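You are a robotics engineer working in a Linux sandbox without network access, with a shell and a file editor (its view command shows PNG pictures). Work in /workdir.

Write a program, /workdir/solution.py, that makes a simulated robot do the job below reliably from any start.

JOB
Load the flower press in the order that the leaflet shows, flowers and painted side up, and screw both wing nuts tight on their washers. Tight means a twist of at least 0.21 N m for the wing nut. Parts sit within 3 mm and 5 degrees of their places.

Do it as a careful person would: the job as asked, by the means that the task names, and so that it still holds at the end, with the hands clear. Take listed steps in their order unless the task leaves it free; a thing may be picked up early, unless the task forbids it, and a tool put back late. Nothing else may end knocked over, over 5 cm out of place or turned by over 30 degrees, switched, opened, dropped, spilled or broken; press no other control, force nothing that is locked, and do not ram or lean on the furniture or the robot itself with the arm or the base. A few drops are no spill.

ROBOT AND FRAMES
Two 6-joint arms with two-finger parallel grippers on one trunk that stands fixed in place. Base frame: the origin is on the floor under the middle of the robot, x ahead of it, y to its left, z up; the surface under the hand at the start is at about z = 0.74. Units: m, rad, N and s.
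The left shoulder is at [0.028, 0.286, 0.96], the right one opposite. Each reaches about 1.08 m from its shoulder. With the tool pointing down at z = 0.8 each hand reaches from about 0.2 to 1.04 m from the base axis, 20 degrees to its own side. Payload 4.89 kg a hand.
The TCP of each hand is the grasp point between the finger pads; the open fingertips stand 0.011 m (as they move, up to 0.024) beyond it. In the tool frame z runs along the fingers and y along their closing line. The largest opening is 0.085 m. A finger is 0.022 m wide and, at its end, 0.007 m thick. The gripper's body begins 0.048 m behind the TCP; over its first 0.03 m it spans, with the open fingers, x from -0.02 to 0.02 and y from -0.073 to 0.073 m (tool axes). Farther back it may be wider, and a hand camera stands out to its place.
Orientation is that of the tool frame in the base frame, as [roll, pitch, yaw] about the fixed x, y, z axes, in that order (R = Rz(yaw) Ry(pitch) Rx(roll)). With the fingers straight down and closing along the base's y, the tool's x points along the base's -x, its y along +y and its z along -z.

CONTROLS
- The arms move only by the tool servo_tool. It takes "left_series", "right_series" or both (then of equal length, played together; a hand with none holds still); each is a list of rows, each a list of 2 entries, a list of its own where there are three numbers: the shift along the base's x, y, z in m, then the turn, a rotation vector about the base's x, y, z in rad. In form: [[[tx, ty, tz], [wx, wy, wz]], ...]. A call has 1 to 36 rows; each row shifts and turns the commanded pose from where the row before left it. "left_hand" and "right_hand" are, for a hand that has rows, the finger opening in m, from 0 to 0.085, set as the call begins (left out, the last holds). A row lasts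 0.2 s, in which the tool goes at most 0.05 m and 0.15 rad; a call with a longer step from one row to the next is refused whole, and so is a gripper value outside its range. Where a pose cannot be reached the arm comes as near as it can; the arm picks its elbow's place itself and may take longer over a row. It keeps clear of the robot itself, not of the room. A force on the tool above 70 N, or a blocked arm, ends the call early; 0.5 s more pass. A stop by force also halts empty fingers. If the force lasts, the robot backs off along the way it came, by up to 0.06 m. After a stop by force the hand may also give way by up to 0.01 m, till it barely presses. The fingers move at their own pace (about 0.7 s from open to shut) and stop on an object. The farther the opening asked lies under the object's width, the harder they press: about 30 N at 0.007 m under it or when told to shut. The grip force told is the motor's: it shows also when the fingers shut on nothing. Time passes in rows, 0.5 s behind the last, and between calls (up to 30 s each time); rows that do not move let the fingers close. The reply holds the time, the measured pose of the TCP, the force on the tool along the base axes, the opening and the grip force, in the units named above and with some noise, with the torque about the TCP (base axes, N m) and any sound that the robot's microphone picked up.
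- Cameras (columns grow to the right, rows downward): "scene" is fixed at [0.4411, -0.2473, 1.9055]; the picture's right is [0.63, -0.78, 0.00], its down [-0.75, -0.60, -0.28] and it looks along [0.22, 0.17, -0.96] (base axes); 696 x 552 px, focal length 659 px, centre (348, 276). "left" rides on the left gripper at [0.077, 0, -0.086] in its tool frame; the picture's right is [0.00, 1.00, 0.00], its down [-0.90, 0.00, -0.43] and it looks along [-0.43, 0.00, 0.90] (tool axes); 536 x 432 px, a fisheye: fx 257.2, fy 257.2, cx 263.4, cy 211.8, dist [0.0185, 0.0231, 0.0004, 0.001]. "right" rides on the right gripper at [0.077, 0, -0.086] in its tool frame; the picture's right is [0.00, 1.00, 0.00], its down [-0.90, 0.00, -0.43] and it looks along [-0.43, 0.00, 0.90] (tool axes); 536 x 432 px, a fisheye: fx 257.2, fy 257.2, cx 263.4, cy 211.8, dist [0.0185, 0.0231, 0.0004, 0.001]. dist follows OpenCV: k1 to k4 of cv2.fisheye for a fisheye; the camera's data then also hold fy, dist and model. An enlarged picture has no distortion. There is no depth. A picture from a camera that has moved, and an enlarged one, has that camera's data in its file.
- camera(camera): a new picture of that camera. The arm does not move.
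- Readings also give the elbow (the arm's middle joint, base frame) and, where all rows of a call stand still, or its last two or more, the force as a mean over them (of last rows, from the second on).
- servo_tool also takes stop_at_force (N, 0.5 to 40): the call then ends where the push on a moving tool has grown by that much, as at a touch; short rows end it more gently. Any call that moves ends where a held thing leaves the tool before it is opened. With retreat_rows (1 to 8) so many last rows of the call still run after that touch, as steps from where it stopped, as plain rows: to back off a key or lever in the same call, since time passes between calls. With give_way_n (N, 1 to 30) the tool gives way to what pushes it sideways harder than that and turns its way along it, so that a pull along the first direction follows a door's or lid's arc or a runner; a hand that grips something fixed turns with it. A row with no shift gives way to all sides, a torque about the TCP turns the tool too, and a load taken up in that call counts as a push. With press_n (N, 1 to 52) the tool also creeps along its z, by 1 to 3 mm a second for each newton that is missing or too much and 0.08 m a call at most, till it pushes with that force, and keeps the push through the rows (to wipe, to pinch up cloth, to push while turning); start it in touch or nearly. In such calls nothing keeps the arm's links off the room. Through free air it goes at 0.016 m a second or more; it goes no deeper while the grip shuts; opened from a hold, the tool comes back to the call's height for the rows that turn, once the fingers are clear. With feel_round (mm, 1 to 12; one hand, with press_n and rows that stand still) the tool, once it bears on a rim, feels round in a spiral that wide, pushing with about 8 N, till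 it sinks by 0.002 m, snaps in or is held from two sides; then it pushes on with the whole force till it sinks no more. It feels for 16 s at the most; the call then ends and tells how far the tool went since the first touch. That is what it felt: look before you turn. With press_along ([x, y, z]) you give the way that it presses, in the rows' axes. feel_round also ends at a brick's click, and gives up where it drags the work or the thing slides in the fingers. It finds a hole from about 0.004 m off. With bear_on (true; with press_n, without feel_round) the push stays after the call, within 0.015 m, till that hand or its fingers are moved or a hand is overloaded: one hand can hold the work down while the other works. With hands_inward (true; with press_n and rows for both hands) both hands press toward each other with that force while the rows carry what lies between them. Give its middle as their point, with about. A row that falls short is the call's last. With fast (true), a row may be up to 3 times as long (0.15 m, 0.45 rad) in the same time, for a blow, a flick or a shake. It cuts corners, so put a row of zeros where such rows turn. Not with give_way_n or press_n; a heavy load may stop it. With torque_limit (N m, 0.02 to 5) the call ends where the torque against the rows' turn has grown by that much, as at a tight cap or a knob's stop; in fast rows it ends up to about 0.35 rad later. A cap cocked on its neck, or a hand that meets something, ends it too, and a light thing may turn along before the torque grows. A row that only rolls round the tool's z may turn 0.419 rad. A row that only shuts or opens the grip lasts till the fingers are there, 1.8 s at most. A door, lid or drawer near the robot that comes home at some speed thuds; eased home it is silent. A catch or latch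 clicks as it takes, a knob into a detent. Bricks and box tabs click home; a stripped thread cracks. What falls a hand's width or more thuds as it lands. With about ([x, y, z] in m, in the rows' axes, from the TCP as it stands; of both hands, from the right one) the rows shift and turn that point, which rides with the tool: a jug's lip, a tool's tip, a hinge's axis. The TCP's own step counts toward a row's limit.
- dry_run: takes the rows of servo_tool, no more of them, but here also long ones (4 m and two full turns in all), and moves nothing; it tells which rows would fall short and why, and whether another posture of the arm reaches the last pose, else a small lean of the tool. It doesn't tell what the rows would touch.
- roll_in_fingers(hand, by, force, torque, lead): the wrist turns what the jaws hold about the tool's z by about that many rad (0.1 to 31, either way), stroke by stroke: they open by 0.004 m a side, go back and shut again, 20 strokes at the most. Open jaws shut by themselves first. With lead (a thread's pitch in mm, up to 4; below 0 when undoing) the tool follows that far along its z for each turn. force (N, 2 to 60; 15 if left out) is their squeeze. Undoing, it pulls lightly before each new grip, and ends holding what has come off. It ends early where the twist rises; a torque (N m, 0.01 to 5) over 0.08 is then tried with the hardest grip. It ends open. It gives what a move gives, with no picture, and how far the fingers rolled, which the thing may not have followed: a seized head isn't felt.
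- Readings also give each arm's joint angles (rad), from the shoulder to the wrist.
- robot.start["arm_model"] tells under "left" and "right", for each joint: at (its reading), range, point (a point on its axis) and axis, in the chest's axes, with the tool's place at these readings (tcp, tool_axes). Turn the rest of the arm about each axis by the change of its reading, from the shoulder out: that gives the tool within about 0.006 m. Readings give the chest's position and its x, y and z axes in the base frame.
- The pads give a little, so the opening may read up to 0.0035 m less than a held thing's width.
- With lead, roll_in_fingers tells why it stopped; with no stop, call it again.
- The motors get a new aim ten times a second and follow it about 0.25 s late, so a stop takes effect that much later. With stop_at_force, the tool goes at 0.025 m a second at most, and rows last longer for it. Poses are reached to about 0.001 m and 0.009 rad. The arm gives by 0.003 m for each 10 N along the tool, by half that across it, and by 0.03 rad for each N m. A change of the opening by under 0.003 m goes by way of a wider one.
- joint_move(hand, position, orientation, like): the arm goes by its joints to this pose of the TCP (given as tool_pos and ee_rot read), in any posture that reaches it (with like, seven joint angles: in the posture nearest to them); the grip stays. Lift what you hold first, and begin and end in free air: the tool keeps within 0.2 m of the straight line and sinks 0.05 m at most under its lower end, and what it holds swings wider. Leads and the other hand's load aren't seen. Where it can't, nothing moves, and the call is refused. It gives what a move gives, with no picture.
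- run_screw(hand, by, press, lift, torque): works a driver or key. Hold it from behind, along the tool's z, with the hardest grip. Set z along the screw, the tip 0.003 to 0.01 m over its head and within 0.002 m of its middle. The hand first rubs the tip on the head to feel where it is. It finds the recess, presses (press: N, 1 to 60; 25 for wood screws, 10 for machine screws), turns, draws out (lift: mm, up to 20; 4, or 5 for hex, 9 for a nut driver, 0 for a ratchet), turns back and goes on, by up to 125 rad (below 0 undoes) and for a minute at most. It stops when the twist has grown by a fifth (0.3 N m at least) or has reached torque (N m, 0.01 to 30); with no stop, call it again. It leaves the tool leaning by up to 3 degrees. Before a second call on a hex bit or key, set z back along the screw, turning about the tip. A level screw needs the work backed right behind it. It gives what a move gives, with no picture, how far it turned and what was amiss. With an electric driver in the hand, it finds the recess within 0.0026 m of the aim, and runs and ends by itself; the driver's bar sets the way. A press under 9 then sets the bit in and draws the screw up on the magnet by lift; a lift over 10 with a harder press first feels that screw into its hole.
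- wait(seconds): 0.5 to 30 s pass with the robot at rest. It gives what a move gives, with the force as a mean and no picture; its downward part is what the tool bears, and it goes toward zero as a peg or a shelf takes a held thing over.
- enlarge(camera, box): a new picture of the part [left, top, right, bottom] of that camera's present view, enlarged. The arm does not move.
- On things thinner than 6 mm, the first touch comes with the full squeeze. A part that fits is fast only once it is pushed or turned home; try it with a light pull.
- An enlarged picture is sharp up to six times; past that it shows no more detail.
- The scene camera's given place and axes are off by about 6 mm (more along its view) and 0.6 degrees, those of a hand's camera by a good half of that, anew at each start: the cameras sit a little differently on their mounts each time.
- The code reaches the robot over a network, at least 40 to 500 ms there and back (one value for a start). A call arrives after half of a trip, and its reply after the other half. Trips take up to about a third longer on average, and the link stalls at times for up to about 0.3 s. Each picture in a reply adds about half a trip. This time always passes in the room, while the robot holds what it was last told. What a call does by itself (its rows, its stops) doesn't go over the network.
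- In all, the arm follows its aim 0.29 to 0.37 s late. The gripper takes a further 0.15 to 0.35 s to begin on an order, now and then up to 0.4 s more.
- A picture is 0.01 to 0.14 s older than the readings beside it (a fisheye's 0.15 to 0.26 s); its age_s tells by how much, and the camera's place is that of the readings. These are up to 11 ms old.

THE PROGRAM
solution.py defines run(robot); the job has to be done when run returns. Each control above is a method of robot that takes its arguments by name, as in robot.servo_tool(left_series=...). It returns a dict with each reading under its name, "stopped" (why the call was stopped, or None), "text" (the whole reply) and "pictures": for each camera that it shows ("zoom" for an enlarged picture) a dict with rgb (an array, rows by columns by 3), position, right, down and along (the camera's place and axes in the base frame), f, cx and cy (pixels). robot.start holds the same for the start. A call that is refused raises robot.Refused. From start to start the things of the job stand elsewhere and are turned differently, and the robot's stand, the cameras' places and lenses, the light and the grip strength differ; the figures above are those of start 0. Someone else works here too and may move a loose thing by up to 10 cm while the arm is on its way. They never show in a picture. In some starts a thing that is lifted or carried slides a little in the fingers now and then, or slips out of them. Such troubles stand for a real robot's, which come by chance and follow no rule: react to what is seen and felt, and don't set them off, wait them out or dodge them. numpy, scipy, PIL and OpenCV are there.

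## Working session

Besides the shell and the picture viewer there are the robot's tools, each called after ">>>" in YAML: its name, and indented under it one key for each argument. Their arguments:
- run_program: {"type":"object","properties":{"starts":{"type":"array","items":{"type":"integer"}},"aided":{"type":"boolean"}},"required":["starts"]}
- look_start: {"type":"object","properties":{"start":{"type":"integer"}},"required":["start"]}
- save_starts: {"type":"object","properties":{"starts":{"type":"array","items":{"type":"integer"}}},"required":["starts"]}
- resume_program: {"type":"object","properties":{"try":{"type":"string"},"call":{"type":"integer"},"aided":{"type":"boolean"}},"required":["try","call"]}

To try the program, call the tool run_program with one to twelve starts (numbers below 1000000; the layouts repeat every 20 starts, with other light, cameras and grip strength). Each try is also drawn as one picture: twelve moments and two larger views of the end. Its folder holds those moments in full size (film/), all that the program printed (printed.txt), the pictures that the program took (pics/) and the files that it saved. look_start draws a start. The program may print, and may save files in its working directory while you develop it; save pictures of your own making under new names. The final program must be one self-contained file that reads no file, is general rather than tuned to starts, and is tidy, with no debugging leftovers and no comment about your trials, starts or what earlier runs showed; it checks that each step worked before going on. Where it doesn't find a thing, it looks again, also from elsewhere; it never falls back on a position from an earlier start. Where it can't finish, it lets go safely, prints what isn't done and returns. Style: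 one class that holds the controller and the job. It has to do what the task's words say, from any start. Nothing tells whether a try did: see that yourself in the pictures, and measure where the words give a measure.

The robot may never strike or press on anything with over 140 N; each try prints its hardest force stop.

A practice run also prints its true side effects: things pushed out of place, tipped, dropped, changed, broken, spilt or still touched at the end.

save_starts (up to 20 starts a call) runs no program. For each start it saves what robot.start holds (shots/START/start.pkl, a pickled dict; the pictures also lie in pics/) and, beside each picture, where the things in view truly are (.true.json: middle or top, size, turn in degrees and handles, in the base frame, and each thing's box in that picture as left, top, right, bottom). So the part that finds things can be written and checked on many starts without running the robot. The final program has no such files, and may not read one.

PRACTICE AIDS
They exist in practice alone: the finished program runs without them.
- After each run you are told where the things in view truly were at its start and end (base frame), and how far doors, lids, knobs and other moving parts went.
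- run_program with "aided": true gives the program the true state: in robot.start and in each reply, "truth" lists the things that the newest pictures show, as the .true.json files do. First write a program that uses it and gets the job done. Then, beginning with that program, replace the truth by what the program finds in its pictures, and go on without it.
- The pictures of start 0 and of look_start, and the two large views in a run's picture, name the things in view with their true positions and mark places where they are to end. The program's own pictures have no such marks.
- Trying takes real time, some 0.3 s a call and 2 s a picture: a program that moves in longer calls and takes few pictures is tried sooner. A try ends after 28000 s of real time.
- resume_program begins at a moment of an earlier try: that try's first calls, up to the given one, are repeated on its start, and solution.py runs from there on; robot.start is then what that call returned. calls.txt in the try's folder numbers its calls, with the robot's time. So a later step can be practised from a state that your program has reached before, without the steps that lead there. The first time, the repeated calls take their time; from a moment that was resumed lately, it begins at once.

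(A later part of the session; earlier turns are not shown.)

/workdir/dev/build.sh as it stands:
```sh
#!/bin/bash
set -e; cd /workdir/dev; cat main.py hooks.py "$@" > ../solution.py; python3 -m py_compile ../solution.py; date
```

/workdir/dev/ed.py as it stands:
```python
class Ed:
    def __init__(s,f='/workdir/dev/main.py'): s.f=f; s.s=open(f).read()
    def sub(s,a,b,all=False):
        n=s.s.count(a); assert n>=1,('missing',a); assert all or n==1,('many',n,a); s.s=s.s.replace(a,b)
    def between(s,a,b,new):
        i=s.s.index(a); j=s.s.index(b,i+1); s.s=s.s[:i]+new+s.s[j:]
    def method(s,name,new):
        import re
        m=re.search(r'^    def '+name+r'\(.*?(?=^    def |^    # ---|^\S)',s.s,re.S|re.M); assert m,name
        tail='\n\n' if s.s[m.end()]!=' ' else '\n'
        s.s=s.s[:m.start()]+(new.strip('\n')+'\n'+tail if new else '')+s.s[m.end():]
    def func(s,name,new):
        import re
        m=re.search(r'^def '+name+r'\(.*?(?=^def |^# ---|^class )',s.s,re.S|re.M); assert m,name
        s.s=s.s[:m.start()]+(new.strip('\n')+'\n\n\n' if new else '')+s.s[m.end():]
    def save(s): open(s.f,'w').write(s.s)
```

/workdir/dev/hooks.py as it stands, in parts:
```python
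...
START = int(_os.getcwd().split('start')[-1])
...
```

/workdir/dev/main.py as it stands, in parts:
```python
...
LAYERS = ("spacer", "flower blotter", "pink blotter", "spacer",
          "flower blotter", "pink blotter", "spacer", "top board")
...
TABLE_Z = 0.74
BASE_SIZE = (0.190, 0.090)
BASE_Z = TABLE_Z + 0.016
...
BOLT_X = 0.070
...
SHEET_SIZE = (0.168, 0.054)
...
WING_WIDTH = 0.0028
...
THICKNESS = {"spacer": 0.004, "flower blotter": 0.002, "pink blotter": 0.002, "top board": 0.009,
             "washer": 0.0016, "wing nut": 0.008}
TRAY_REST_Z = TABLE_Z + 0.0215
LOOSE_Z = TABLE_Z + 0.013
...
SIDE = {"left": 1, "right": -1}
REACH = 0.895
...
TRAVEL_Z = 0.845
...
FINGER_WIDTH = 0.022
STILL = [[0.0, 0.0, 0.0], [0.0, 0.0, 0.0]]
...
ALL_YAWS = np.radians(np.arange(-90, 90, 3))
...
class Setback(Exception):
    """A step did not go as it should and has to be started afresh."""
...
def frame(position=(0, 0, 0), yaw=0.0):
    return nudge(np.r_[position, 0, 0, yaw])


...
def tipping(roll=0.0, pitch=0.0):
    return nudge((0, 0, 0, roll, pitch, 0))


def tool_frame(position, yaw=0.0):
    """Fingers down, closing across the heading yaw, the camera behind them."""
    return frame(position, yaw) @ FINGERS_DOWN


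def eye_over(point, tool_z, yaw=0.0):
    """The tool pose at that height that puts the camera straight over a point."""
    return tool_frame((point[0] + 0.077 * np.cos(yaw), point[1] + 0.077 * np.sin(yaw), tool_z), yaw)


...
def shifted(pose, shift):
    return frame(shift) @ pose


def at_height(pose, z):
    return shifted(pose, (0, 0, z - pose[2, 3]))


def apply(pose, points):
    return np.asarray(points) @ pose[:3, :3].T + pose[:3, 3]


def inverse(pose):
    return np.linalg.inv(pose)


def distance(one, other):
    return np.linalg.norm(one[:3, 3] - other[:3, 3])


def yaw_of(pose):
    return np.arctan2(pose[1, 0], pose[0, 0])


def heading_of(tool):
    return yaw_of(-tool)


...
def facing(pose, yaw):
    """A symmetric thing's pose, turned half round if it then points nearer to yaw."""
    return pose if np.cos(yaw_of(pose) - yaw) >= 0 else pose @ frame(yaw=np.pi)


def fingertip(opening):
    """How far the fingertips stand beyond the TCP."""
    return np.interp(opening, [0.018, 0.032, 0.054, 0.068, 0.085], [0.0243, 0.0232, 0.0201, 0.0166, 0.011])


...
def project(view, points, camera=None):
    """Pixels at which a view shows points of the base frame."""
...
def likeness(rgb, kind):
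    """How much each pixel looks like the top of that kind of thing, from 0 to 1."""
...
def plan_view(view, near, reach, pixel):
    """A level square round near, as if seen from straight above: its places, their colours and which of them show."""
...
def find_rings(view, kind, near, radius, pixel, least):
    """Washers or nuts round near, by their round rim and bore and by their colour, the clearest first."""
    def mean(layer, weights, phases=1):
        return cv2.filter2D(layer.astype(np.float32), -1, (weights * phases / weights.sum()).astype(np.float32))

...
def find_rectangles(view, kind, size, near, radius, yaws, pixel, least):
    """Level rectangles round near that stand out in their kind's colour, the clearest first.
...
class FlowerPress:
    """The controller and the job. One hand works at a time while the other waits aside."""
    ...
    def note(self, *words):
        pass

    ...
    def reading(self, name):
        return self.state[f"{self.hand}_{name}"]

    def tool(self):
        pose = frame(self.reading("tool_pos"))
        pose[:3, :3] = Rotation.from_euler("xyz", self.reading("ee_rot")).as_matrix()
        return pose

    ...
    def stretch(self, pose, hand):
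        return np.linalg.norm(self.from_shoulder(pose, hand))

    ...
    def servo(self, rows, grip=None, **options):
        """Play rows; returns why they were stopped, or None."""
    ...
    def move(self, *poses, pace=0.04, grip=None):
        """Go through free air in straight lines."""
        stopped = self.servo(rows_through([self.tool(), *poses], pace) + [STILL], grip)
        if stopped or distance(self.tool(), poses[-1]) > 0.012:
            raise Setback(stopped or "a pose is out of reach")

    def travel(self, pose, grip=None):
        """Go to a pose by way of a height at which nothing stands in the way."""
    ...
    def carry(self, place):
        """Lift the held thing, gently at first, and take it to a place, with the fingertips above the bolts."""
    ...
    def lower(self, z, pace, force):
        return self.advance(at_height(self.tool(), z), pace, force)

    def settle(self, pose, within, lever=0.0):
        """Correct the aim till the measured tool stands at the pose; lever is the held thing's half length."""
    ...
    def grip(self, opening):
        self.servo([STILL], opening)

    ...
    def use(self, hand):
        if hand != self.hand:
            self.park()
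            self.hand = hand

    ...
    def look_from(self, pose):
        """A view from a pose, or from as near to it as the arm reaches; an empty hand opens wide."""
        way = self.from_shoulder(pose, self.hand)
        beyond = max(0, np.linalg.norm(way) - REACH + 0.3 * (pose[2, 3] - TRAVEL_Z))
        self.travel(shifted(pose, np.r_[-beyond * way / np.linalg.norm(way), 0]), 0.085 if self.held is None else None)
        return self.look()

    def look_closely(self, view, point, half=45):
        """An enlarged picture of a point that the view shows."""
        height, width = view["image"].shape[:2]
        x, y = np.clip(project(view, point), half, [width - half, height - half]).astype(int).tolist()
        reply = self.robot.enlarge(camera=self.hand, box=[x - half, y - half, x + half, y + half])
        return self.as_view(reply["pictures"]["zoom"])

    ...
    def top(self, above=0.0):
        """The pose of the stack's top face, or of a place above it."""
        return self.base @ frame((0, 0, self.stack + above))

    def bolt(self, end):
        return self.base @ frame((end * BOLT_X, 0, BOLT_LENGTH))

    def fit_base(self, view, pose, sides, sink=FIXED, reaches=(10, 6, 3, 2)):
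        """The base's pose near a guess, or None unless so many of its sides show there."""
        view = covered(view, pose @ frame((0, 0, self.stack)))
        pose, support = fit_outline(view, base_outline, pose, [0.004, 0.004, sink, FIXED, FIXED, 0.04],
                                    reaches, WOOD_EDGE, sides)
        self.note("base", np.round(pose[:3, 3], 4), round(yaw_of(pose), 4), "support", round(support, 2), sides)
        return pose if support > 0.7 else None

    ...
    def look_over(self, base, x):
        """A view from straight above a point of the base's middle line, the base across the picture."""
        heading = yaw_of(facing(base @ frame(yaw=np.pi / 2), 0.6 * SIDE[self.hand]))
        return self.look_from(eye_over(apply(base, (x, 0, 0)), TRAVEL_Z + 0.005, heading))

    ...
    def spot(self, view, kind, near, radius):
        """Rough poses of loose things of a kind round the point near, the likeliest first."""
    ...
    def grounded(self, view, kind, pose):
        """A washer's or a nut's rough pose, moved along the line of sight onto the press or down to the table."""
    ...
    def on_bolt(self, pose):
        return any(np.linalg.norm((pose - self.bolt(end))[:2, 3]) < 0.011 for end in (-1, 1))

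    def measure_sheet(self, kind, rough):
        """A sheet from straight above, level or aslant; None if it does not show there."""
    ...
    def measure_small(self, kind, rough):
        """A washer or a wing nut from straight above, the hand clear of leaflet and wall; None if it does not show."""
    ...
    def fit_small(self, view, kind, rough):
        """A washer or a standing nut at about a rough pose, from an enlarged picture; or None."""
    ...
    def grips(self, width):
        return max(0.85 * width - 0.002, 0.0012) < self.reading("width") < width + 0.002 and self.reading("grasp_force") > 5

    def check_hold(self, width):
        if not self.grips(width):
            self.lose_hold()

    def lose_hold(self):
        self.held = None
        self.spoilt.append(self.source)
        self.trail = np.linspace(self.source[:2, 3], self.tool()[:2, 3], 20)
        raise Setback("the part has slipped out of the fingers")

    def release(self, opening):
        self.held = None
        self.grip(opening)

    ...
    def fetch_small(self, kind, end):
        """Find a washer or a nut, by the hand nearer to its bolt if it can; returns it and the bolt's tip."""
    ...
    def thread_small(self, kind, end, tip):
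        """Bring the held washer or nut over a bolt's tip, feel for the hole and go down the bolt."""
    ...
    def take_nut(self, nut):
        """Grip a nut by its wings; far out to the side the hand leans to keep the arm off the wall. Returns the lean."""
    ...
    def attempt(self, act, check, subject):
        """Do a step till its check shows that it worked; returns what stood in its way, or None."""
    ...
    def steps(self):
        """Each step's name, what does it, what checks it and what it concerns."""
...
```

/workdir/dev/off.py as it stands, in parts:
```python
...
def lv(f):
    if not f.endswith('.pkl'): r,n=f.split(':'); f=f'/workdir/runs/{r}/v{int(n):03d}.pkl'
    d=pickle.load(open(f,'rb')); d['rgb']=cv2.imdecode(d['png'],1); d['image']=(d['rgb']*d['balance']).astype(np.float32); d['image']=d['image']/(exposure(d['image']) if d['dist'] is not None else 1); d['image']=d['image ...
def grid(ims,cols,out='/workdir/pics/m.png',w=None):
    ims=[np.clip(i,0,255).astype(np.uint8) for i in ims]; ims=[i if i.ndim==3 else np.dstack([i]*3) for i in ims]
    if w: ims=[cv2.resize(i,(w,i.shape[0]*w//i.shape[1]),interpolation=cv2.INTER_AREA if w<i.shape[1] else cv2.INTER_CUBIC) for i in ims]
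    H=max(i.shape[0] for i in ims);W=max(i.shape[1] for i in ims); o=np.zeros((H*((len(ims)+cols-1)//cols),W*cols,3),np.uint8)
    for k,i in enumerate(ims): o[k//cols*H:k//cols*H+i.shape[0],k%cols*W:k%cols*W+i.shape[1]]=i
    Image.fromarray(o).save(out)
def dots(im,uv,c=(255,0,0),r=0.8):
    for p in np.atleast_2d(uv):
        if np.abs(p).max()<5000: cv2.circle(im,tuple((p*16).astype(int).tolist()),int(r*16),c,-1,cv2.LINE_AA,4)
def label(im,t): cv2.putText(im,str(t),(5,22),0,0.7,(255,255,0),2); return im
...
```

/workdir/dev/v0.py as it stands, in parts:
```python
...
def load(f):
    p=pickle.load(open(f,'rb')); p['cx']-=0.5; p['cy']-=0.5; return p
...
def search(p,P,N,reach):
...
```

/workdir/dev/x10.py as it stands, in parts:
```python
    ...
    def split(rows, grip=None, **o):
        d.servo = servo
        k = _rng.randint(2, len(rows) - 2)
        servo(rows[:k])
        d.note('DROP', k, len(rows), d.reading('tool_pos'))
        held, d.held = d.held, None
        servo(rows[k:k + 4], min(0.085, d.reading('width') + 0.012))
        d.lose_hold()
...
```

View /workdir/runs/027_start211/film.png

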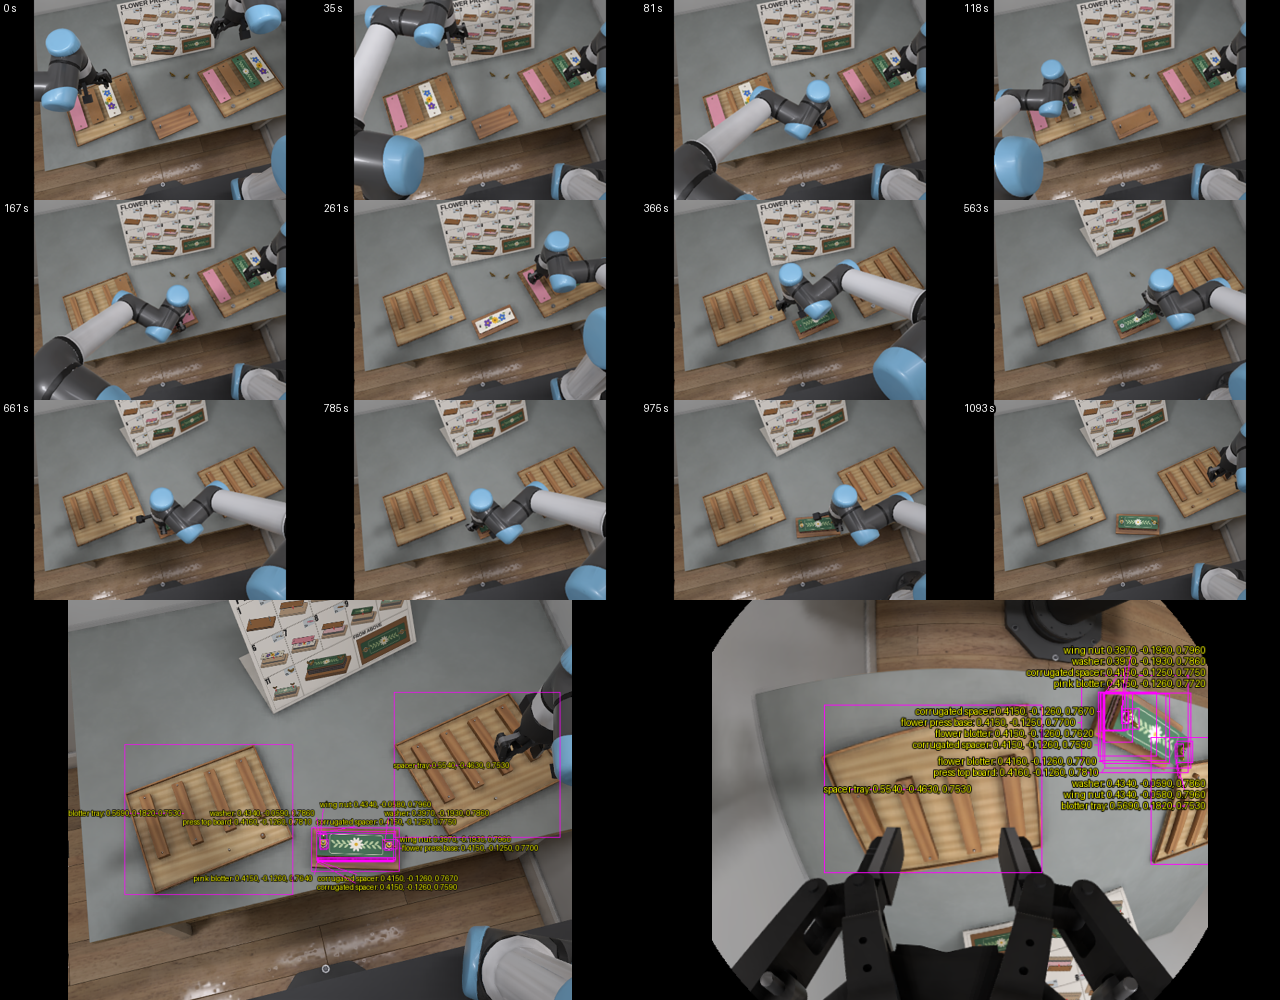

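```bash
cd /workdir/dev; cat > t33.py <<'EOF'
from off import *
ims=[];ms=[]
for g in ('021_start65:92','021_start71:43','021_start64:32','020_start50:102'):
    v=lv(g); ims.append(label(v['image'].clip(0,255).astype(np.uint8),g[4:])); ms.append(likeness(v['image'],'wing nut')*255)
    r,n=g.split(':'); w=lv(f'{r}:{int(n)-1}')
    t=min([t for t in w['truth'] if t['name']=='wing nut'],key=lambda t:np.linalg.norm(t['centre'][:2]-v['camera'][:2,3])); print(t['centre'],t['yaw'],t['tilt'],v['camera'][:3,3])
    j=FlowerPress.__new__(FlowerPress); j.base=w['base']; j.stack=w['stack']; j.right_edge=-0.6; j.note=print; j.look_closely=lambda *a:v
    F=j.spot(w,'wing nut',np.r_[t['centre'][:2],LOOSE_Z],0.03)
    if F: j.fit_small(w,'wing nut',F[0])
grid(ims+ms,4,w=380)
EOF
python3 t33.py
```

```text
[0.545, -0.158, 0.745] 159.0 118 [ 0.5478 -0.1561  0.9284]
wing nut [([0.545, -0.16, 0.753], 0.0, 1.09)]
small wing nut [ 0.545  -0.1619  0.7458] -0.206 support 0.32
[0.559, -0.115, 0.745] 61.0 118 [ 0.558  -0.1141  0.9399]
wing nut [([0.562, -0.116, 0.753], 0.0, 1.11)]
small wing nut [ 0.5622 -0.1171  0.7491] 1.216 support 0.36
[0.639, -0.137, 0.753] 8.0 118 [ 0.6415 -0.139   0.9286]
wing nut [([0.63, -0.14, 0.753], 0.0, 0.86), ([0.65, -0.136, 0.753], 0.0, 0.57)]
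small wing nut [ 0.6261 -0.1393  0.7271] 1.005 support 0.38
[0.617, -0.506, 0.749] -102.0 180 [ 0.6214 -0.5004  0.9285]
wing nut [([0.617, -0.506, 0.753], 0.0, 1.55)]
small wing nut [ 0.6172 -0.506   0.758 ] 1.352 support 0.82
```

View /workdir/pics/m.png

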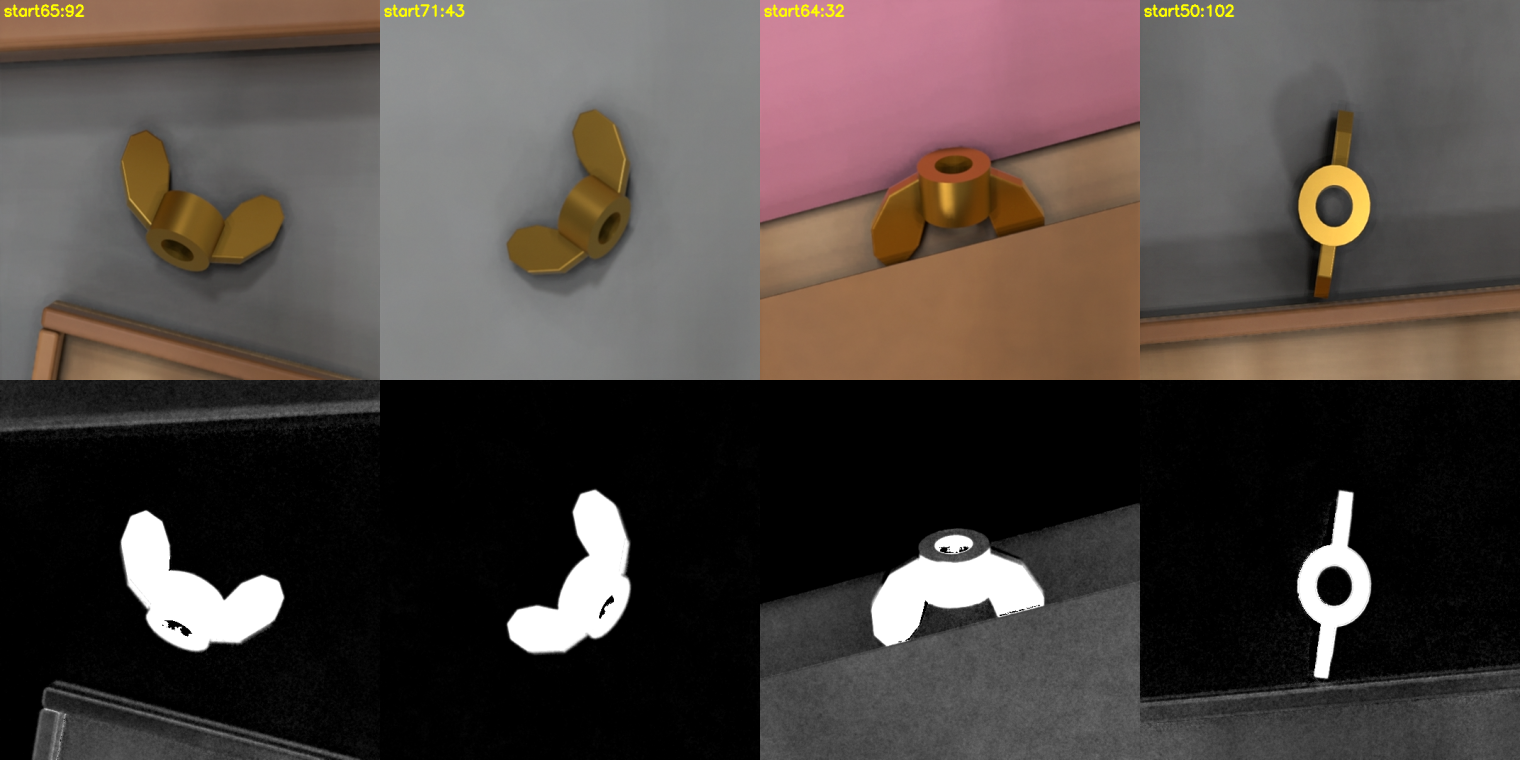

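```bash
cd /workdir/dev; cat > t34.py <<'EOF'
import re,glob,ast,numpy as np,collections
R=collections.defaultdict(list)
for f in sorted(glob.glob('/workdir/runs/02[07]_start*/log.txt')):
    L=open(f).read().split('\n'); s=int(f.split('start')[1].split('/')[0])
    true=[np.array(list(map(float,re.search(r'\[ *([-\d.]+) +([-\d.]+)',l.split('sheet ')[1]).groups()))) for l in L if '] sheet [' in l and float(l.split('support ')[1].split()[0])>0.8]
    for a,l in zip(L,L[1:]):
        m=re.search(r'\] (spacer|flower blotter|pink blotter|top board) (\[.*\])$',l)
        if m and 'STEP' in a:
            for k,(p,y,c) in enumerate(ast.literal_eval(m.group(2))):
                ok=any(np.linalg.norm(t-p[:2])<0.02 for t in true); R[m.group(1),ok].append((c,k,s,p[:2]))
for k in sorted(R):
    c=[x[0] for x in R[k]]; print(k,len(c),np.percentile(c,[0,5,25,50,100]).round(2), sorted(R[k])[:4] if k[1] else sorted(R[k])[-6:])
EOF
python3 t34.py; for s in 0 1 2 3 4 5 6 7 8 9 10 11 12 13 14 15 16 17 18 19; do python3 - $s <<'EOF'
import sys,json,glob
s=sys.argv[1]; T={}
for f in glob.glob(f'/workdir/shots/{s}/**/*.true.json',recursive=True):
    d=json.load(open(f)); d=d if isinstance(d,list) else d.get('things',d)
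    for t in d: T[t['name'],tuple(t['centre'])]=t
x=lambda w:[k[1][0] for k in T if any(u in k[0] for u in w) and 'tray' not in k[0]]
print(s,'sheets',max(x(('spacer','blotter','board'))),'base',x(('base',)),'nut',max(x(('nut',))+[0]),'leaflet',[(k[1],t.get('size')) for k,t in T.items() if 'leaf' in k[0]])
EOF
done
```

```text
('flower blotter', False) 62 [0.24 0.24 0.26 0.31 0.42] [(0.4, 0, 207, [0.814, 0.202]), (0.4, 0, 210, [0.5, -0.01]), (0.41, 1, 46, [0.534, -0.052]), (0.41, 1, 46, [0.534, -0.052]), (0.41, 2, 46, [0.534, 0.266]), (0.42, 0, 46, [0.534, 0.262])]
('flower blotter', True) 24 [0.45 0.55 0.69 0.7  0.75] [(0.45, 0, 204, [0.676, 0.312]), (0.53, 0, 56, [0.74, 0.186]), (0.65, 0, 206, [0.73, 0.204]), (0.66, 0, 200, [0.73, 0.182])]
('pink blotter', False) 39 [0.2  0.2  0.2  0.21 0.25] [(0.23, 1, 56, [0.782, 0.398]), (0.23, 1, 59, [0.812, 0.446]), (0.24, 1, 40, [0.776, -0.17]), (0.24, 1, 46, [0.806, -0.212]), (0.24, 1, 55, [0.77, -0.136]), (0.25, 1, 55, [0.78, 0.432])]
('pink blotter', True) 48 [0.76 0.82 0.86 0.89 0.93] [(0.76, 0, 204, [0.694, 0.468]), (0.8, 0, 44, [0.692, 0.468]), (0.81, 0, 204, [0.632, -0.092]), (0.83, 0, 208, [0.708, -0.138])]
('spacer', False) 37 [0.31 0.35 0.41 0.43 0.52] [(0.46, 2, 204, [0.668, 0.11]), (0.46, 2, 209, [0.64, -0.056]), (0.48, 1, 200, [0.742, -0.018]), (0.49, 2, 40, [0.748, -0.026]), (0.49, 2, 55, [0.74, -0.018]), (0.52, 2, 200, [0.744, -0.028])]
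('spacer', True) 154 [0.3  0.38 0.42 0.52 0.73] [(0.3, 2, 50, [0.576, -0.202]), (0.31, 2, 50, [0.594, 0.22]), (0.36, 2, 41, [0.582, 0.37]), (0.37, 2, 40, [0.726, -0.208])]
('top board', False) 12 [0.2  0.2  0.2  0.24 0.56] [(0.24, 1, 40, [0.768, -0.424]), (0.49, 1, 211, [0.782, -0.328]), (0.54, 1, 201, [0.86, -0.274]), (0.56, 1, 41, [0.86, -0.274]), (0.56, 1, 42, [0.858, -0.256]), (0.56, 1, 202, [0.858, -0.256])]
('top board', True) 24 [0.79 0.79 0.81 0.82 0.86] [(0.79, 0, 45, [0.628, -0.398]), (0.79, 0, 57, [0.686, -0.314]), (0.8, 0, 46, [0.734, -0.418]), (0.8, 0, 201, [0.622, -0.42])]
0 sheets 0.739 base [0.777] nut 0.768 leaflet [((1.0, -0.016, 0.873), [0.42, 0.193, 0.265])]
1 sheets 0.661 base [0.622] nut 0.484 leaflet [((0.909, -0.164, 0.873), [0.42, 0.193, 0.265])]
2 sheets 0.687 base [0.606] nut 0.739 leaflet [((0.931, -0.153, 0.873), [0.42, 0.193, 0.265])]
3 sheets 0.71 base [0.71] nut 0.543 leaflet []
4 sheets 0.702 base [0.658] nut 0.566 leaflet []
5 sheets 0.655 base [0.575] nut 0.424 leaflet [((0.909, 0.028, 0.873), [0.42, 0.193, 0.265])]
6 sheets 0.749 base [0.761] nut 0.564 leaflet []
7 sheets 0.667 base [0.651] nut 0.456 leaflet [((0.897, 0.075, 0.873), [0.42, 0.193, 0.265])]
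8 sheets 0.754 base [0.763] nut 0.655 leaflet []
9 sheets 0.651 base [0.622] nut 0.708 leaflet []
10 sheets 0.608 base [0.573] nut 0.609 leaflet []
11 sheets 0.61 base [0.43] nut 0.658 leaflet [((0.847, -0.191, 0.873), [0.42, 0.193, 0.265])]
12 sheets 0.807 base [0.749] nut 0.612 leaflet []
13 sheets 0.722 base [0.572] nut 0.714 leaflet []
14 sheets 0.713 base [0.635] nut 0.573 leaflet []
15 sheets 0.734 base [0.755] nut 0.774 leaflet []
16 sheets 0.753 base [0.688] nut 0.756 leaflet []
17 sheets 0.703 base [0.676] nut 0.494 leaflet [((0.954, 0.054, 0.873), [0.42, 0.193, 0.265])]
18 sheets 0.57 base [0.57] nut 0.46 leaflet [((0.865, -0.081, 0.873), [0.42, 0.193, 0.265])]
19 sheets 0.754 base [0.68] nut 0.542 leaflet []
```

```bash
cd /workdir/dev; cp main.py main_v9.py; cat > e13.py <<'EOF'
from ed import Ed
e=Ed()
# --- state
e.sub('''        self.stack = 0.0
''','''        self.layers = []
        self.stack = 0.0
''')
e.sub('''        self.right_edge = 0.0
''','''        self.right_edge = 0.0
        self.far_edge = 0.0
''')
e.sub('''        self.stack += THICKNESS[kind] * lies
        return lies''','''        if lies:
            self.layers.append(kind)
            self.stack += THICKNESS[kind]
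        return lies''')
e.sub('''                self.right_edge = min(self.right_edge, sheet[1, 3])
''','''                self.right_edge = min(self.right_edge, sheet[1, 3])
                self.far_edge = max(self.far_edge, sheet[0, 3], self.base[0, 3])
''')
# --- base
e.method('spot_base','''
    def spot_base(self, view, rough, sides):
        """The base's pose within a few centimetres of a rough one, or None."""
        yaws = yaw_of(rough) + np.radians(np.arange(-16, 17, 2))
        for pose, _ in self.base_guesses(view, rough[:2, 3], 0.03, yaws, 0.3):
            pose = self.fit_base(view, pose, sides, 0.005)
            if pose is not None:
                return at_height(pose, BASE_Z)
        return None
''')
e.sub('''    def spot_base(self''','''    def base_guesses(self, view, near, radius, yaws, least):
        """Rough poses of the base with their contrasts: by the layer that tops it, then by its own wood."""
        tops = [(kind, SHEET_SIZE, BASE_Z + self.stack) for kind in self.layers[-1:]]
        for kind, size, z in tops + [("base", BASE_SIZE, BASE_Z)]:
            found = find_rectangles(view, kind, size, np.r_[near, z], radius, yaws, 0.002, least)
            yield from ((at_height(pose, BASE_Z), contrast) for pose, contrast in islice(found, 2))

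    def spot_base(self''')
e.method('search_base','''
    def search_base(self):
        """Look over the table for the base and make sure of both its ends from close by."""
        spots = [(0.63, 0.0), (0.47, 0.0), (0.72, 0.0), (0.62, 0.14), (0.62, -0.14), (0.45, 0.14), (0.45, -0.14)]
        if self.base is not None:
            spots.sort(key=lambda spot: np.linalg.norm(self.base[:2, 3] - spot))
        for spot in spots:
            view = self.look_from(eye_over(spot, 1.0))
            for pose, contrast in self.base_guesses(view, spot, 0.28, ALL_YAWS, 0.45):
                self.note("base contrast", np.round(pose[:2, 3], 3), round(contrast, 2))
                if self.base is not None and distance(pose, self.base) > 0.14:
                    continue
                pose = facing(pose, 0.0 if self.base is None else yaw_of(self.base))
                pose = self.spot_base(self.look_over(pose, -BOLT_X), pose, 3)
                if pose is not None and self.fit_base(self.look_over(pose, BOLT_X), pose, 3, 0.005) is not None:
                    self.base = pose
                    return
        raise Setback("the press base is not in sight")
''')
e.method('inspect','''
    def inspect(self, x):
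        """Measure the base from above a point of it, searching for it if it has moved; returns the view."""
        for _ in range(3):
            view = self.look_over(self.base, x)
            pose = self.fit_base(view, self.base, 3)
            if pose is not None:
                self.base = pose
                return view
            pose = self.spot_base(view, self.base, 3)
            if pose is None:
                self.search_base()
            else:
                self.base = pose
        raise Setback("the press base cannot be measured")
''')
# --- finding
e.method('spot','''
    def spot(self, view, kind, near, radius):
        """Rough poses and scores of loose things of a kind round the point near, the likeliest first."""
        close = radius < 0.1
        if kind in LAYERS:
            found = find_rectangles(view, kind, SHEET_SIZE, near, radius, ALL_YAWS, 0.002, 0.3 if close else 0.4)
        else:
            rings = find_rings(view, kind, near, radius, 0.0005 if close else 0.001, 0.4 if kind == "washer" else 0.5)
            found = ((self.grounded(view, kind, pose), score) for pose, score in rings)
            found = ((pose, score) for pose, score in found if not self.on_bolt(pose))
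        found = list(islice(((pose, score) for pose, score in found if score > CLEAR or self.among_things(pose, kind)), 4))
        self.note(kind, [(np.round(p[:3, 3], 3).tolist(), round(yaw_of(p), 2), round(c, 2)) for p, c in found])
        return found

    def among_things(self, pose, kind):
        """Whether a place lies about where the sheets lay, and so neither on the leaflet nor at the wall."""
        x, y = pose[:2, 3]
        return not self.layers or x < self.far_edge + 0.12 and (kind in LAYERS or y > self.right_edge - 0.05)
''')
e.method('find','''
    def find(self, kind, hands):
        """Look over the table, first where a part was lost; the hand that finds one stays in use.

        A washer or a nut that shows only faintly, and not along the way of a lost one, is left to a second round.
        """
        level = TRAY_REST_Z + THICKNESS[kind] if kind in LAYERS else LOOSE_Z
        spots = [(hand, (x, SIDE[hand] * y), 1.0, 0.36, least) for least in (CLEAR * (kind not in LAYERS), 0)
                 for x, y in ((0.57, 0.30), (0.68, 0.26), (0.43, 0.24), (0.55, 0.06)) for hand in hands]
        trail, self.trail = self.trail, np.empty((0, 2))
        if len(trail):
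            spots.insert(0, (self.hand, trail.mean(0), 0.98, 0.26, spots[0][-1]))
        for hand, (x, y), tool_z, radius, least in spots:
            self.use(hand)
            found = self.spot(self.look_from(eye_over((x, y), tool_z)), kind, np.array([x + 0.03, y, level]), radius)
            found = [(rough, score + np.any(np.linalg.norm(trail - rough[:2, 3], axis=1) < 0.04)) for rough, score in found]
            for rough, score in sorted(found, key=lambda guess: -guess[1]):
                if score > least and self.stretch(rough, hand) < REACH + 0.02:
                    thing = self.measure_sheet(kind, rough) if kind in LAYERS else self.measure_small(kind, rough)
                    if thing is not None:
                        return thing
        raise Setback(f"no {kind} is in sight")
''')
e.sub('        self.trail = None\n        self.spoilt','        self.trail = np.empty((0, 2))\n        self.spoilt')
e.sub('facing(found[0], yaw_of(rough))','facing(found[0][0], yaw_of(rough))')
e.sub('before, rough = rough, found[0]\n','before, rough = rough, found[0][0]\n')
e.sub('TRAVEL_Z = 0.845\n','TRAVEL_Z = 0.845\nCLEAR = 0.7\n')
e.sub('''        return self.fit_small(view, kind, rough)
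''','''        view = self.look_closely(view, rough[:3, 3])
        thing = self.fit_small(view, kind, rough)
        return fallen_nut(view, rough) if thing is None and kind == "wing nut" else thing
''')
e.sub('''        """A washer or a standing nut at about a rough pose, from an enlarged picture; or None."""
        view = self.look_closely(view, rough[:3, 3])
''','''        """A washer or a standing nut at about a rough pose, from an enlarged picture; or None."""
''')
e.sub('return pose if support > 0.6 else None','return pose if support > 0.65 and abs(pose[2, 3] - rough[2, 3]) < 0.022 else None')
e.sub('''        thing = self.fit_small(view, kind, at_height(self.bolt(end), z))
''','''        rough = at_height(self.bolt(end), z)
        thing = self.fit_small(self.look_closely(view, rough[:3, 3]), kind, rough)
''')
e.sub('''def slid(pose''','''def fallen_nut(view, rough):
    """The pose of a nut that lies on its side, from how its brass is spread; None if there is no such patch."""
    places, rgb, _ = plan_view(view, rough[:3, 3], 0.026, 0.0005)
    count, patches, stats, _ = cv2.connectedComponentsWithStats((likeness(rgb, "wing nut") > 0.6).astype(np.uint8))
    if count < 2:
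        return None
    brass = places[patches == 1 + stats[1:, cv2.CC_STAT_AREA].argmax()]
    wings = np.linalg.svd(brass - brass.mean(0), full_matrices=False)[2][0]
    pose = frame(brass.mean(0), np.arctan2(wings[1], wings[0]))
    x, y, _ = apply(inverse(pose), brass).T
    if not (0.027 < np.ptp(x) < 0.037 and 600 < len(brass) < 1800):
        return None
    return pose @ frame(yaw=np.pi * (y[np.abs(x) < 0.006].mean() < 0)) @ tipping(FALLEN)


def slid(pose''')
e.sub('WING_WIDTH = 0.0028\n','WING_WIDTH = 0.0028\nWING_SPAN = 0.032\nFALLEN = 2.06\n')
# --- threading
e.between('''            if short > 0.0025:
                self.servo([STILL], press_n=3''','''            if short < 0.0025 and''','''            for rows, feel in (([STILL] * 6, {}), ([STILL], {"feel_round": 2.5})):
                if short > 0.0025:
                    self.servo(rows, press_n=4, press_along=[0, 0, -1], **feel)
                    short = self.tool()[2, 3] - down[2, 3]
                    self.note("felt: short" if feel else "pressed: short", round(short, 4), np.round((self.tool() - down)[:2, 3] * 1000, 1), self.reading("wrist_force"), self.state["text"].split("\\n")[-1][:200] * bool(feel))
''')
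e.sub('self.reading("width") > 0.0095','self.reading("width") > 0.0112')
# --- fallen nuts
e.method('stand_on_board','''
    def stand_on_board(self, x):
        """Set the held nut down on the top board, where it can be gripped from straight above; returns its pose."""
        yaw = yaw_of(self.tool() @ self.held) - 0.8 * SIDE[self.hand]
        place = frame(apply(self.top(THICKNESS["wing nut"]), (x, 0, 0)), yaw)
        self.carry(shifted(place, (0, 0, 0.012)))
        self.check_hold(WING_WIDTH)
        self.lower((place @ inverse(self.held))[2, 3] - 0.006, 0.003, 2)
        self.release(0.02)
        return self.nut_at(place)

    def nut_at(self, place):
        self.trail = place[None, :2, 3]
        nut = self.measure_small("wing nut", place)
        if nut is None:
            raise Setback("the wing nut is not on the top board")
        self.trail = self.trail[:0]
        return nut

    def turn_up(self, nut):
        """Turn a fallen nut a good quarter turn toward its foot and set it down on the top board; returns its pose.

        It is gripped by the ends of its wings with the hand tipped one way, and let go with the hand tipped the other.
        """
        corner = tool_frame((FINGER_WIDTH / 2 - 0.002, 0, fingertip(0.04)))
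        wing_ends = apply(nut, (0, 0, 0.0045))
        grasp = frame(np.r_[wing_ends[:2], TABLE_Z - 0.002], yaw_of(nut) + np.pi / 2) @ tipping(pitch=-0.45) @ corner
        self.travel(at_height(grasp, TRAVEL_Z), 0.04)
        self.settle(at_height(grasp, TRAVEL_Z), 0.0008)
        self.lower(grasp[2, 3], 0.004, 3)
        self.note("fallen: corner", np.round((self.tool() @ inverse(corner))[:3, 3], 4))
        self.clasp(self.tool() @ inverse(corner), WING_SPAN, 0.006)
        self.move(shifted(self.tool(), (0, 0, 0.012)), pace=0.006)
        across = yaw_of(facing(self.base @ frame(yaw=np.pi / 2), 2.0)) % (2 * np.pi)
        place = frame(self.top()[:3, 3], np.clip(2.0, across - 0.45, across + 0.45))
        self.travel(at_height(place @ corner, 0.89))
        tipped_over = place @ tipping(pitch=1.2) @ corner
        self.move(at_height(tipped_over, 0.89), shifted(tipped_over, (0, 0, 0.04)))
        self.check_hold(WING_SPAN)
        short = self.lower(tipped_over[2, 3], 0.003, 2.5)
        self.note("set down: short", round(short, 4), self.reading("width"))
        self.release(0.046)
        self.move(at_height(self.tool(), 0.89), at_height(place @ corner, 0.89), pace=0.02)
        return self.nut_at(self.top(THICKNESS["wing nut"]))
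''')
e.method('start_nut','''
    def start_nut(self, end):
        """Set a nut on a bolt. One that seems to stand, but whose wings the fingers have missed, is upside down."""
        nut, tip = self.fetch_small("wing nut", end)
        if nut[2, 2] > 0 and self.missed is not None and distance(nut, self.missed) < 0.005:
            nut = facing(nut, -np.pi / 2) @ tipping(np.pi)
        self.missed = None
        for _ in range(3):
            if nut[2, 2] < 0:
                nut = self.turn_up(nut)
        if self.take_nut(nut) > 0.05:
            self.take_nut(self.stand_on_board(end * 0.032))
        self.thread_small("wing nut", end, tip)
        self.release(0.02)
''')
e.sub('''        self.grip(max(width - squeeze, 0))
        self.source = self.tool()
        self.held = inverse(self.source) @ thing
        self.held[1, 3] = 0
        self.note("grip", self.reading("width"), self.reading("grasp_force"), self.reading("wrist_force"), np.round(self.held[:3, 3] * 1000, 2))
        self.check_hold(width)
        return True
''','''        self.clasp(thing, width, squeeze)
        return True

    def clasp(self, thing, width, squeeze):
        """Shut the fingers on a thing, to so much under its width."""
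        self.grip(max(width - squeeze, 0))
        self.source = self.tool()
        self.held = inverse(self.source) @ thing
        self.held[1, 3] = 0
        self.note("grip", self.reading("width"), self.reading("grasp_force"), self.reading("wrist_force"), np.round(self.held[:3, 3] * 1000, 2))
        self.missed = None if self.grips(width) else thing
        self.check_hold(width)
''')
e.sub('        self.spoilt = []\n','        self.spoilt = []\n        self.missed = None\n')
e.sub('''        self.missed = None
        for _ in range(3):
            if nut''','''        for _ in range(3):
            if nut''')
e.save()
EOF
python3 e13.py && python3 -m py_compile main.py; grep -n "missed\|trail" main.py
cat > t35.py <<'EOF'
from off import *
for g in ('021_start65:92','021_start71:43','021_start64:32','020_start50:102'):
    v=lv(g); r,n=g.split(':'); w=lv(f'{r}:{int(n)-1}')
    t=min([t for t in w['truth'] if t['name']=='wing nut'],key=lambda t:np.linalg.norm(t['centre'][:2]-v['camera'][:2,3]))
    j=FlowerPress.__new__(FlowerPress); j.base=w['base']; j.stack=w['stack']; j.layers=[]; j.note=lambda *a:0
    F=j.spot(w,'wing nut',np.r_[t['centre'][:2],LOOSE_Z],0.03); p=fallen_nut(v,F[0][0])
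    print(t['centre'],t['yaw'],t['tilt'],None if p is None else (p[:3,3],np.degrees(yaw_of(p)),'foot',-p[:3,2]))
    if p is not None:
        im=v['image'].clip(0,255).astype(np.uint8); dots(im,project(v,apply(p,[(0,0,-0.008)])),(255,0,0),4); dots(im,project(v,apply(p,[(0.016,0,0.0045),(-0.016,0,0.0045)])),(0,0,255),4); globals().setdefault('ims',[]).append(im)
grid(ims,4,w=300)
EOF
python3 t35.py
```

```text
542:        self.trail = np.empty((0, 2))
544:        self.missed = None
835:        trail, self.trail = self.trail, np.empty((0, 2))
836:        if len(trail):
837:            spots.insert(0, (self.hand, trail.mean(0), 0.98, 0.26, spots[0][-1]))
841:            found = [(rough, score + np.any(np.linalg.norm(trail - rough[:2, 3], axis=1) < 0.04)) for rough, score in found]
930:        self.missed = None if self.grips(width) else thing
943:        self.trail = np.linspace(self.source[:2, 3], self.tool()[:2, 3], 20)
1153:        self.trail = place[None, :2, 3]
1157:        self.trail = self.trail[:0]
1187:        """Set a nut on a bolt. One that seems to stand, but whose wings the fingers have missed, is upside down."""
1189:        if nut[2, 2] > 0 and self.missed is not None and distance(nut, self.missed) < 0.005:
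[0.545, -0.158, 0.745] 159.0 118 (array([ 0.5451, -0.1584,  0.753 ]), 158.38630426882162, 'foot', array([-0.3251, -0.8206,  0.4699]))
[0.559, -0.115, 0.745] 61.0 118 (array([ 0.5601, -0.1147,  0.753 ]), -118.97015645714353, 'foot', array([ 0.7723, -0.4275,  0.4699]))
[0.639, -0.137, 0.753] 8.0 118 (array([ 0.6383, -0.1372,  0.753 ]), 13.82388079871636, 'foot', array([-0.2109,  0.8571,  0.4699]))
[0.617, -0.506, 0.749] -102.0 180 (array([ 0.6172, -0.5059,  0.753 ]), 78.01712946390738, 'foot', array([-0.8635,  0.1833,  0.4699]))
```

View /workdir/pics/m.png

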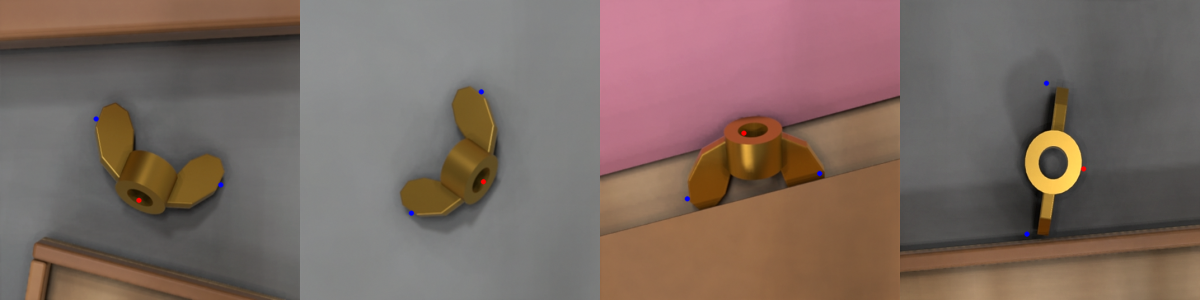

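```bash
cd /workdir/dev; cat > e14.py <<'EOF'
from ed import Ed
e=Ed()
e.sub('''                return at_height(pose, BASE_Z)
        return None''','''                return pose
        return None''')
e.sub('''                    self.base = pose
                    return
''','''                    self.base = at_height(pose, BASE_Z)
                    return
''')
e.sub('''            else:
                self.base = pose
        raise''','''            else:
                self.base = at_height(pose, BASE_Z)
        raise''')
e.sub('support > 0.65 and abs','support > 0.62 and abs')
e.sub('''    if not (0.027 < np.ptp(x) < 0.037 and 600 < len(brass) < 1800):
        return None
    return pose @ frame(yaw=np.pi * (y[np.abs(x) < 0.006].mean() < 0)) @ tipping(FALLEN)''','''    foot = y[np.abs(x) < 0.006].mean()
    if not (0.027 < np.ptp(x) < 0.037 and 600 < len(brass) < 1800 and abs(foot) > 0.001):
        return None
    return pose @ frame(yaw=np.pi * (foot < 0)) @ tipping(FALLEN)''')
e.between('''        for _ in range(3):
            if nut[2, 2] < 0''','''    def on_end''','''        for _ in range(5):
            if nut[2, 2] < 0:
                nut = self.turn_up(nut, end * 0.024)
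            elif self.take_nut(nut) > 0.05:
                nut = self.stand_on_board(end * 0.032)
            else:
                self.thread_small("wing nut", end, tip)
                self.release(0.02)
                return
        raise Setback("the wing nut does not stand upright")

''')
e.sub('def turn_up(self, nut):','def turn_up(self, nut, x):')
e.sub('place = frame(self.top()[:3, 3], np.clip','place = frame(apply(self.top(), (x, 0, 0)), np.clip')
e.sub('self.nut_at(self.top(THICKNESS["wing nut"]))','self.nut_at(shifted(place, (0, 0, THICKNESS["wing nut"])))')
e.save()
EOF
python3 e14.py
cat > x14.py <<'EOF'
# practice: let washers go on the way and tip nuts over on purpose, to try the recovery code; no screwing
import random as _rd
_rng = _rd.Random(START)
def drop_on_way(d, carry, place, topple):
    servo = d.servo
    def split(rows, grip=None, **o):
        d.servo = servo
        if topple:
            servo(rows[:max(3, int(len(rows) * _rng.uniform(0.45, 0.7)))] + [STILL])
            if distance(d.tool(), d.top()) > 0.14: d.lower(0.81, 0.004, 3)
            d.move(d.tool() @ tipping(_rng.choice((-1, 1)) * 1.1))
            d.note('DROP', d.reading('tool_pos')); d.held = None; d.grip(0.03)
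            d.move(tool_frame(np.r_[d.tool()[:2, 3], 0.86], heading_of(d.tool())))
        else:
            k = _rng.randint(2, len(rows) - 3)
            servo(rows[:k]); d.note('DROP', k, len(rows), d.reading('tool_pos')); d.held = None
            servo(rows[k:k + 4], min(0.085, d.reading('width') + 0.012))
        d.lose_hold()
    d.servo = split
    carry(place)
def script(d):
    carry = d.carry
    for name, act, check, subject in list(d.steps())[:14]:
        d.note('STEP', name)
        small = 'washer' in name or 'nut' in name
        todo = [1] if small and _rng.random() < (0.5 if 'washer' in name else 0.8) else []
        dropped = bool(todo); t0 = d.robot.t; calls = [0]
        d.carry = lambda place: drop_on_way(d, carry, place, 'nut' in name) if todo and todo.pop() else carry(place)
        def act2(s):
            calls[0] += 1
            if calls[0] > 5 or d.robot.t - t0 > 400: raise Setback('harness: enough')
            act(s)
        trouble = d.attempt(act2, lambda s, laid: check(s, laid) if calls[0] <= 5 and (laid or d.robot.t - t0 < 400) else False, subject)
        if small or calls[0] > 1: d.note('RESULT', name, 'dropped' if dropped else 'plain', 'OK' if trouble is None else 'FAIL', calls[0], round(d.robot.t - t0))
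        if trouble is not None and not small: break
EOF
python3 -m pyflakes main.py 2>/dev/null | head; ./build.sh x14.py
```

```text
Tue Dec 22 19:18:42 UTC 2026
```

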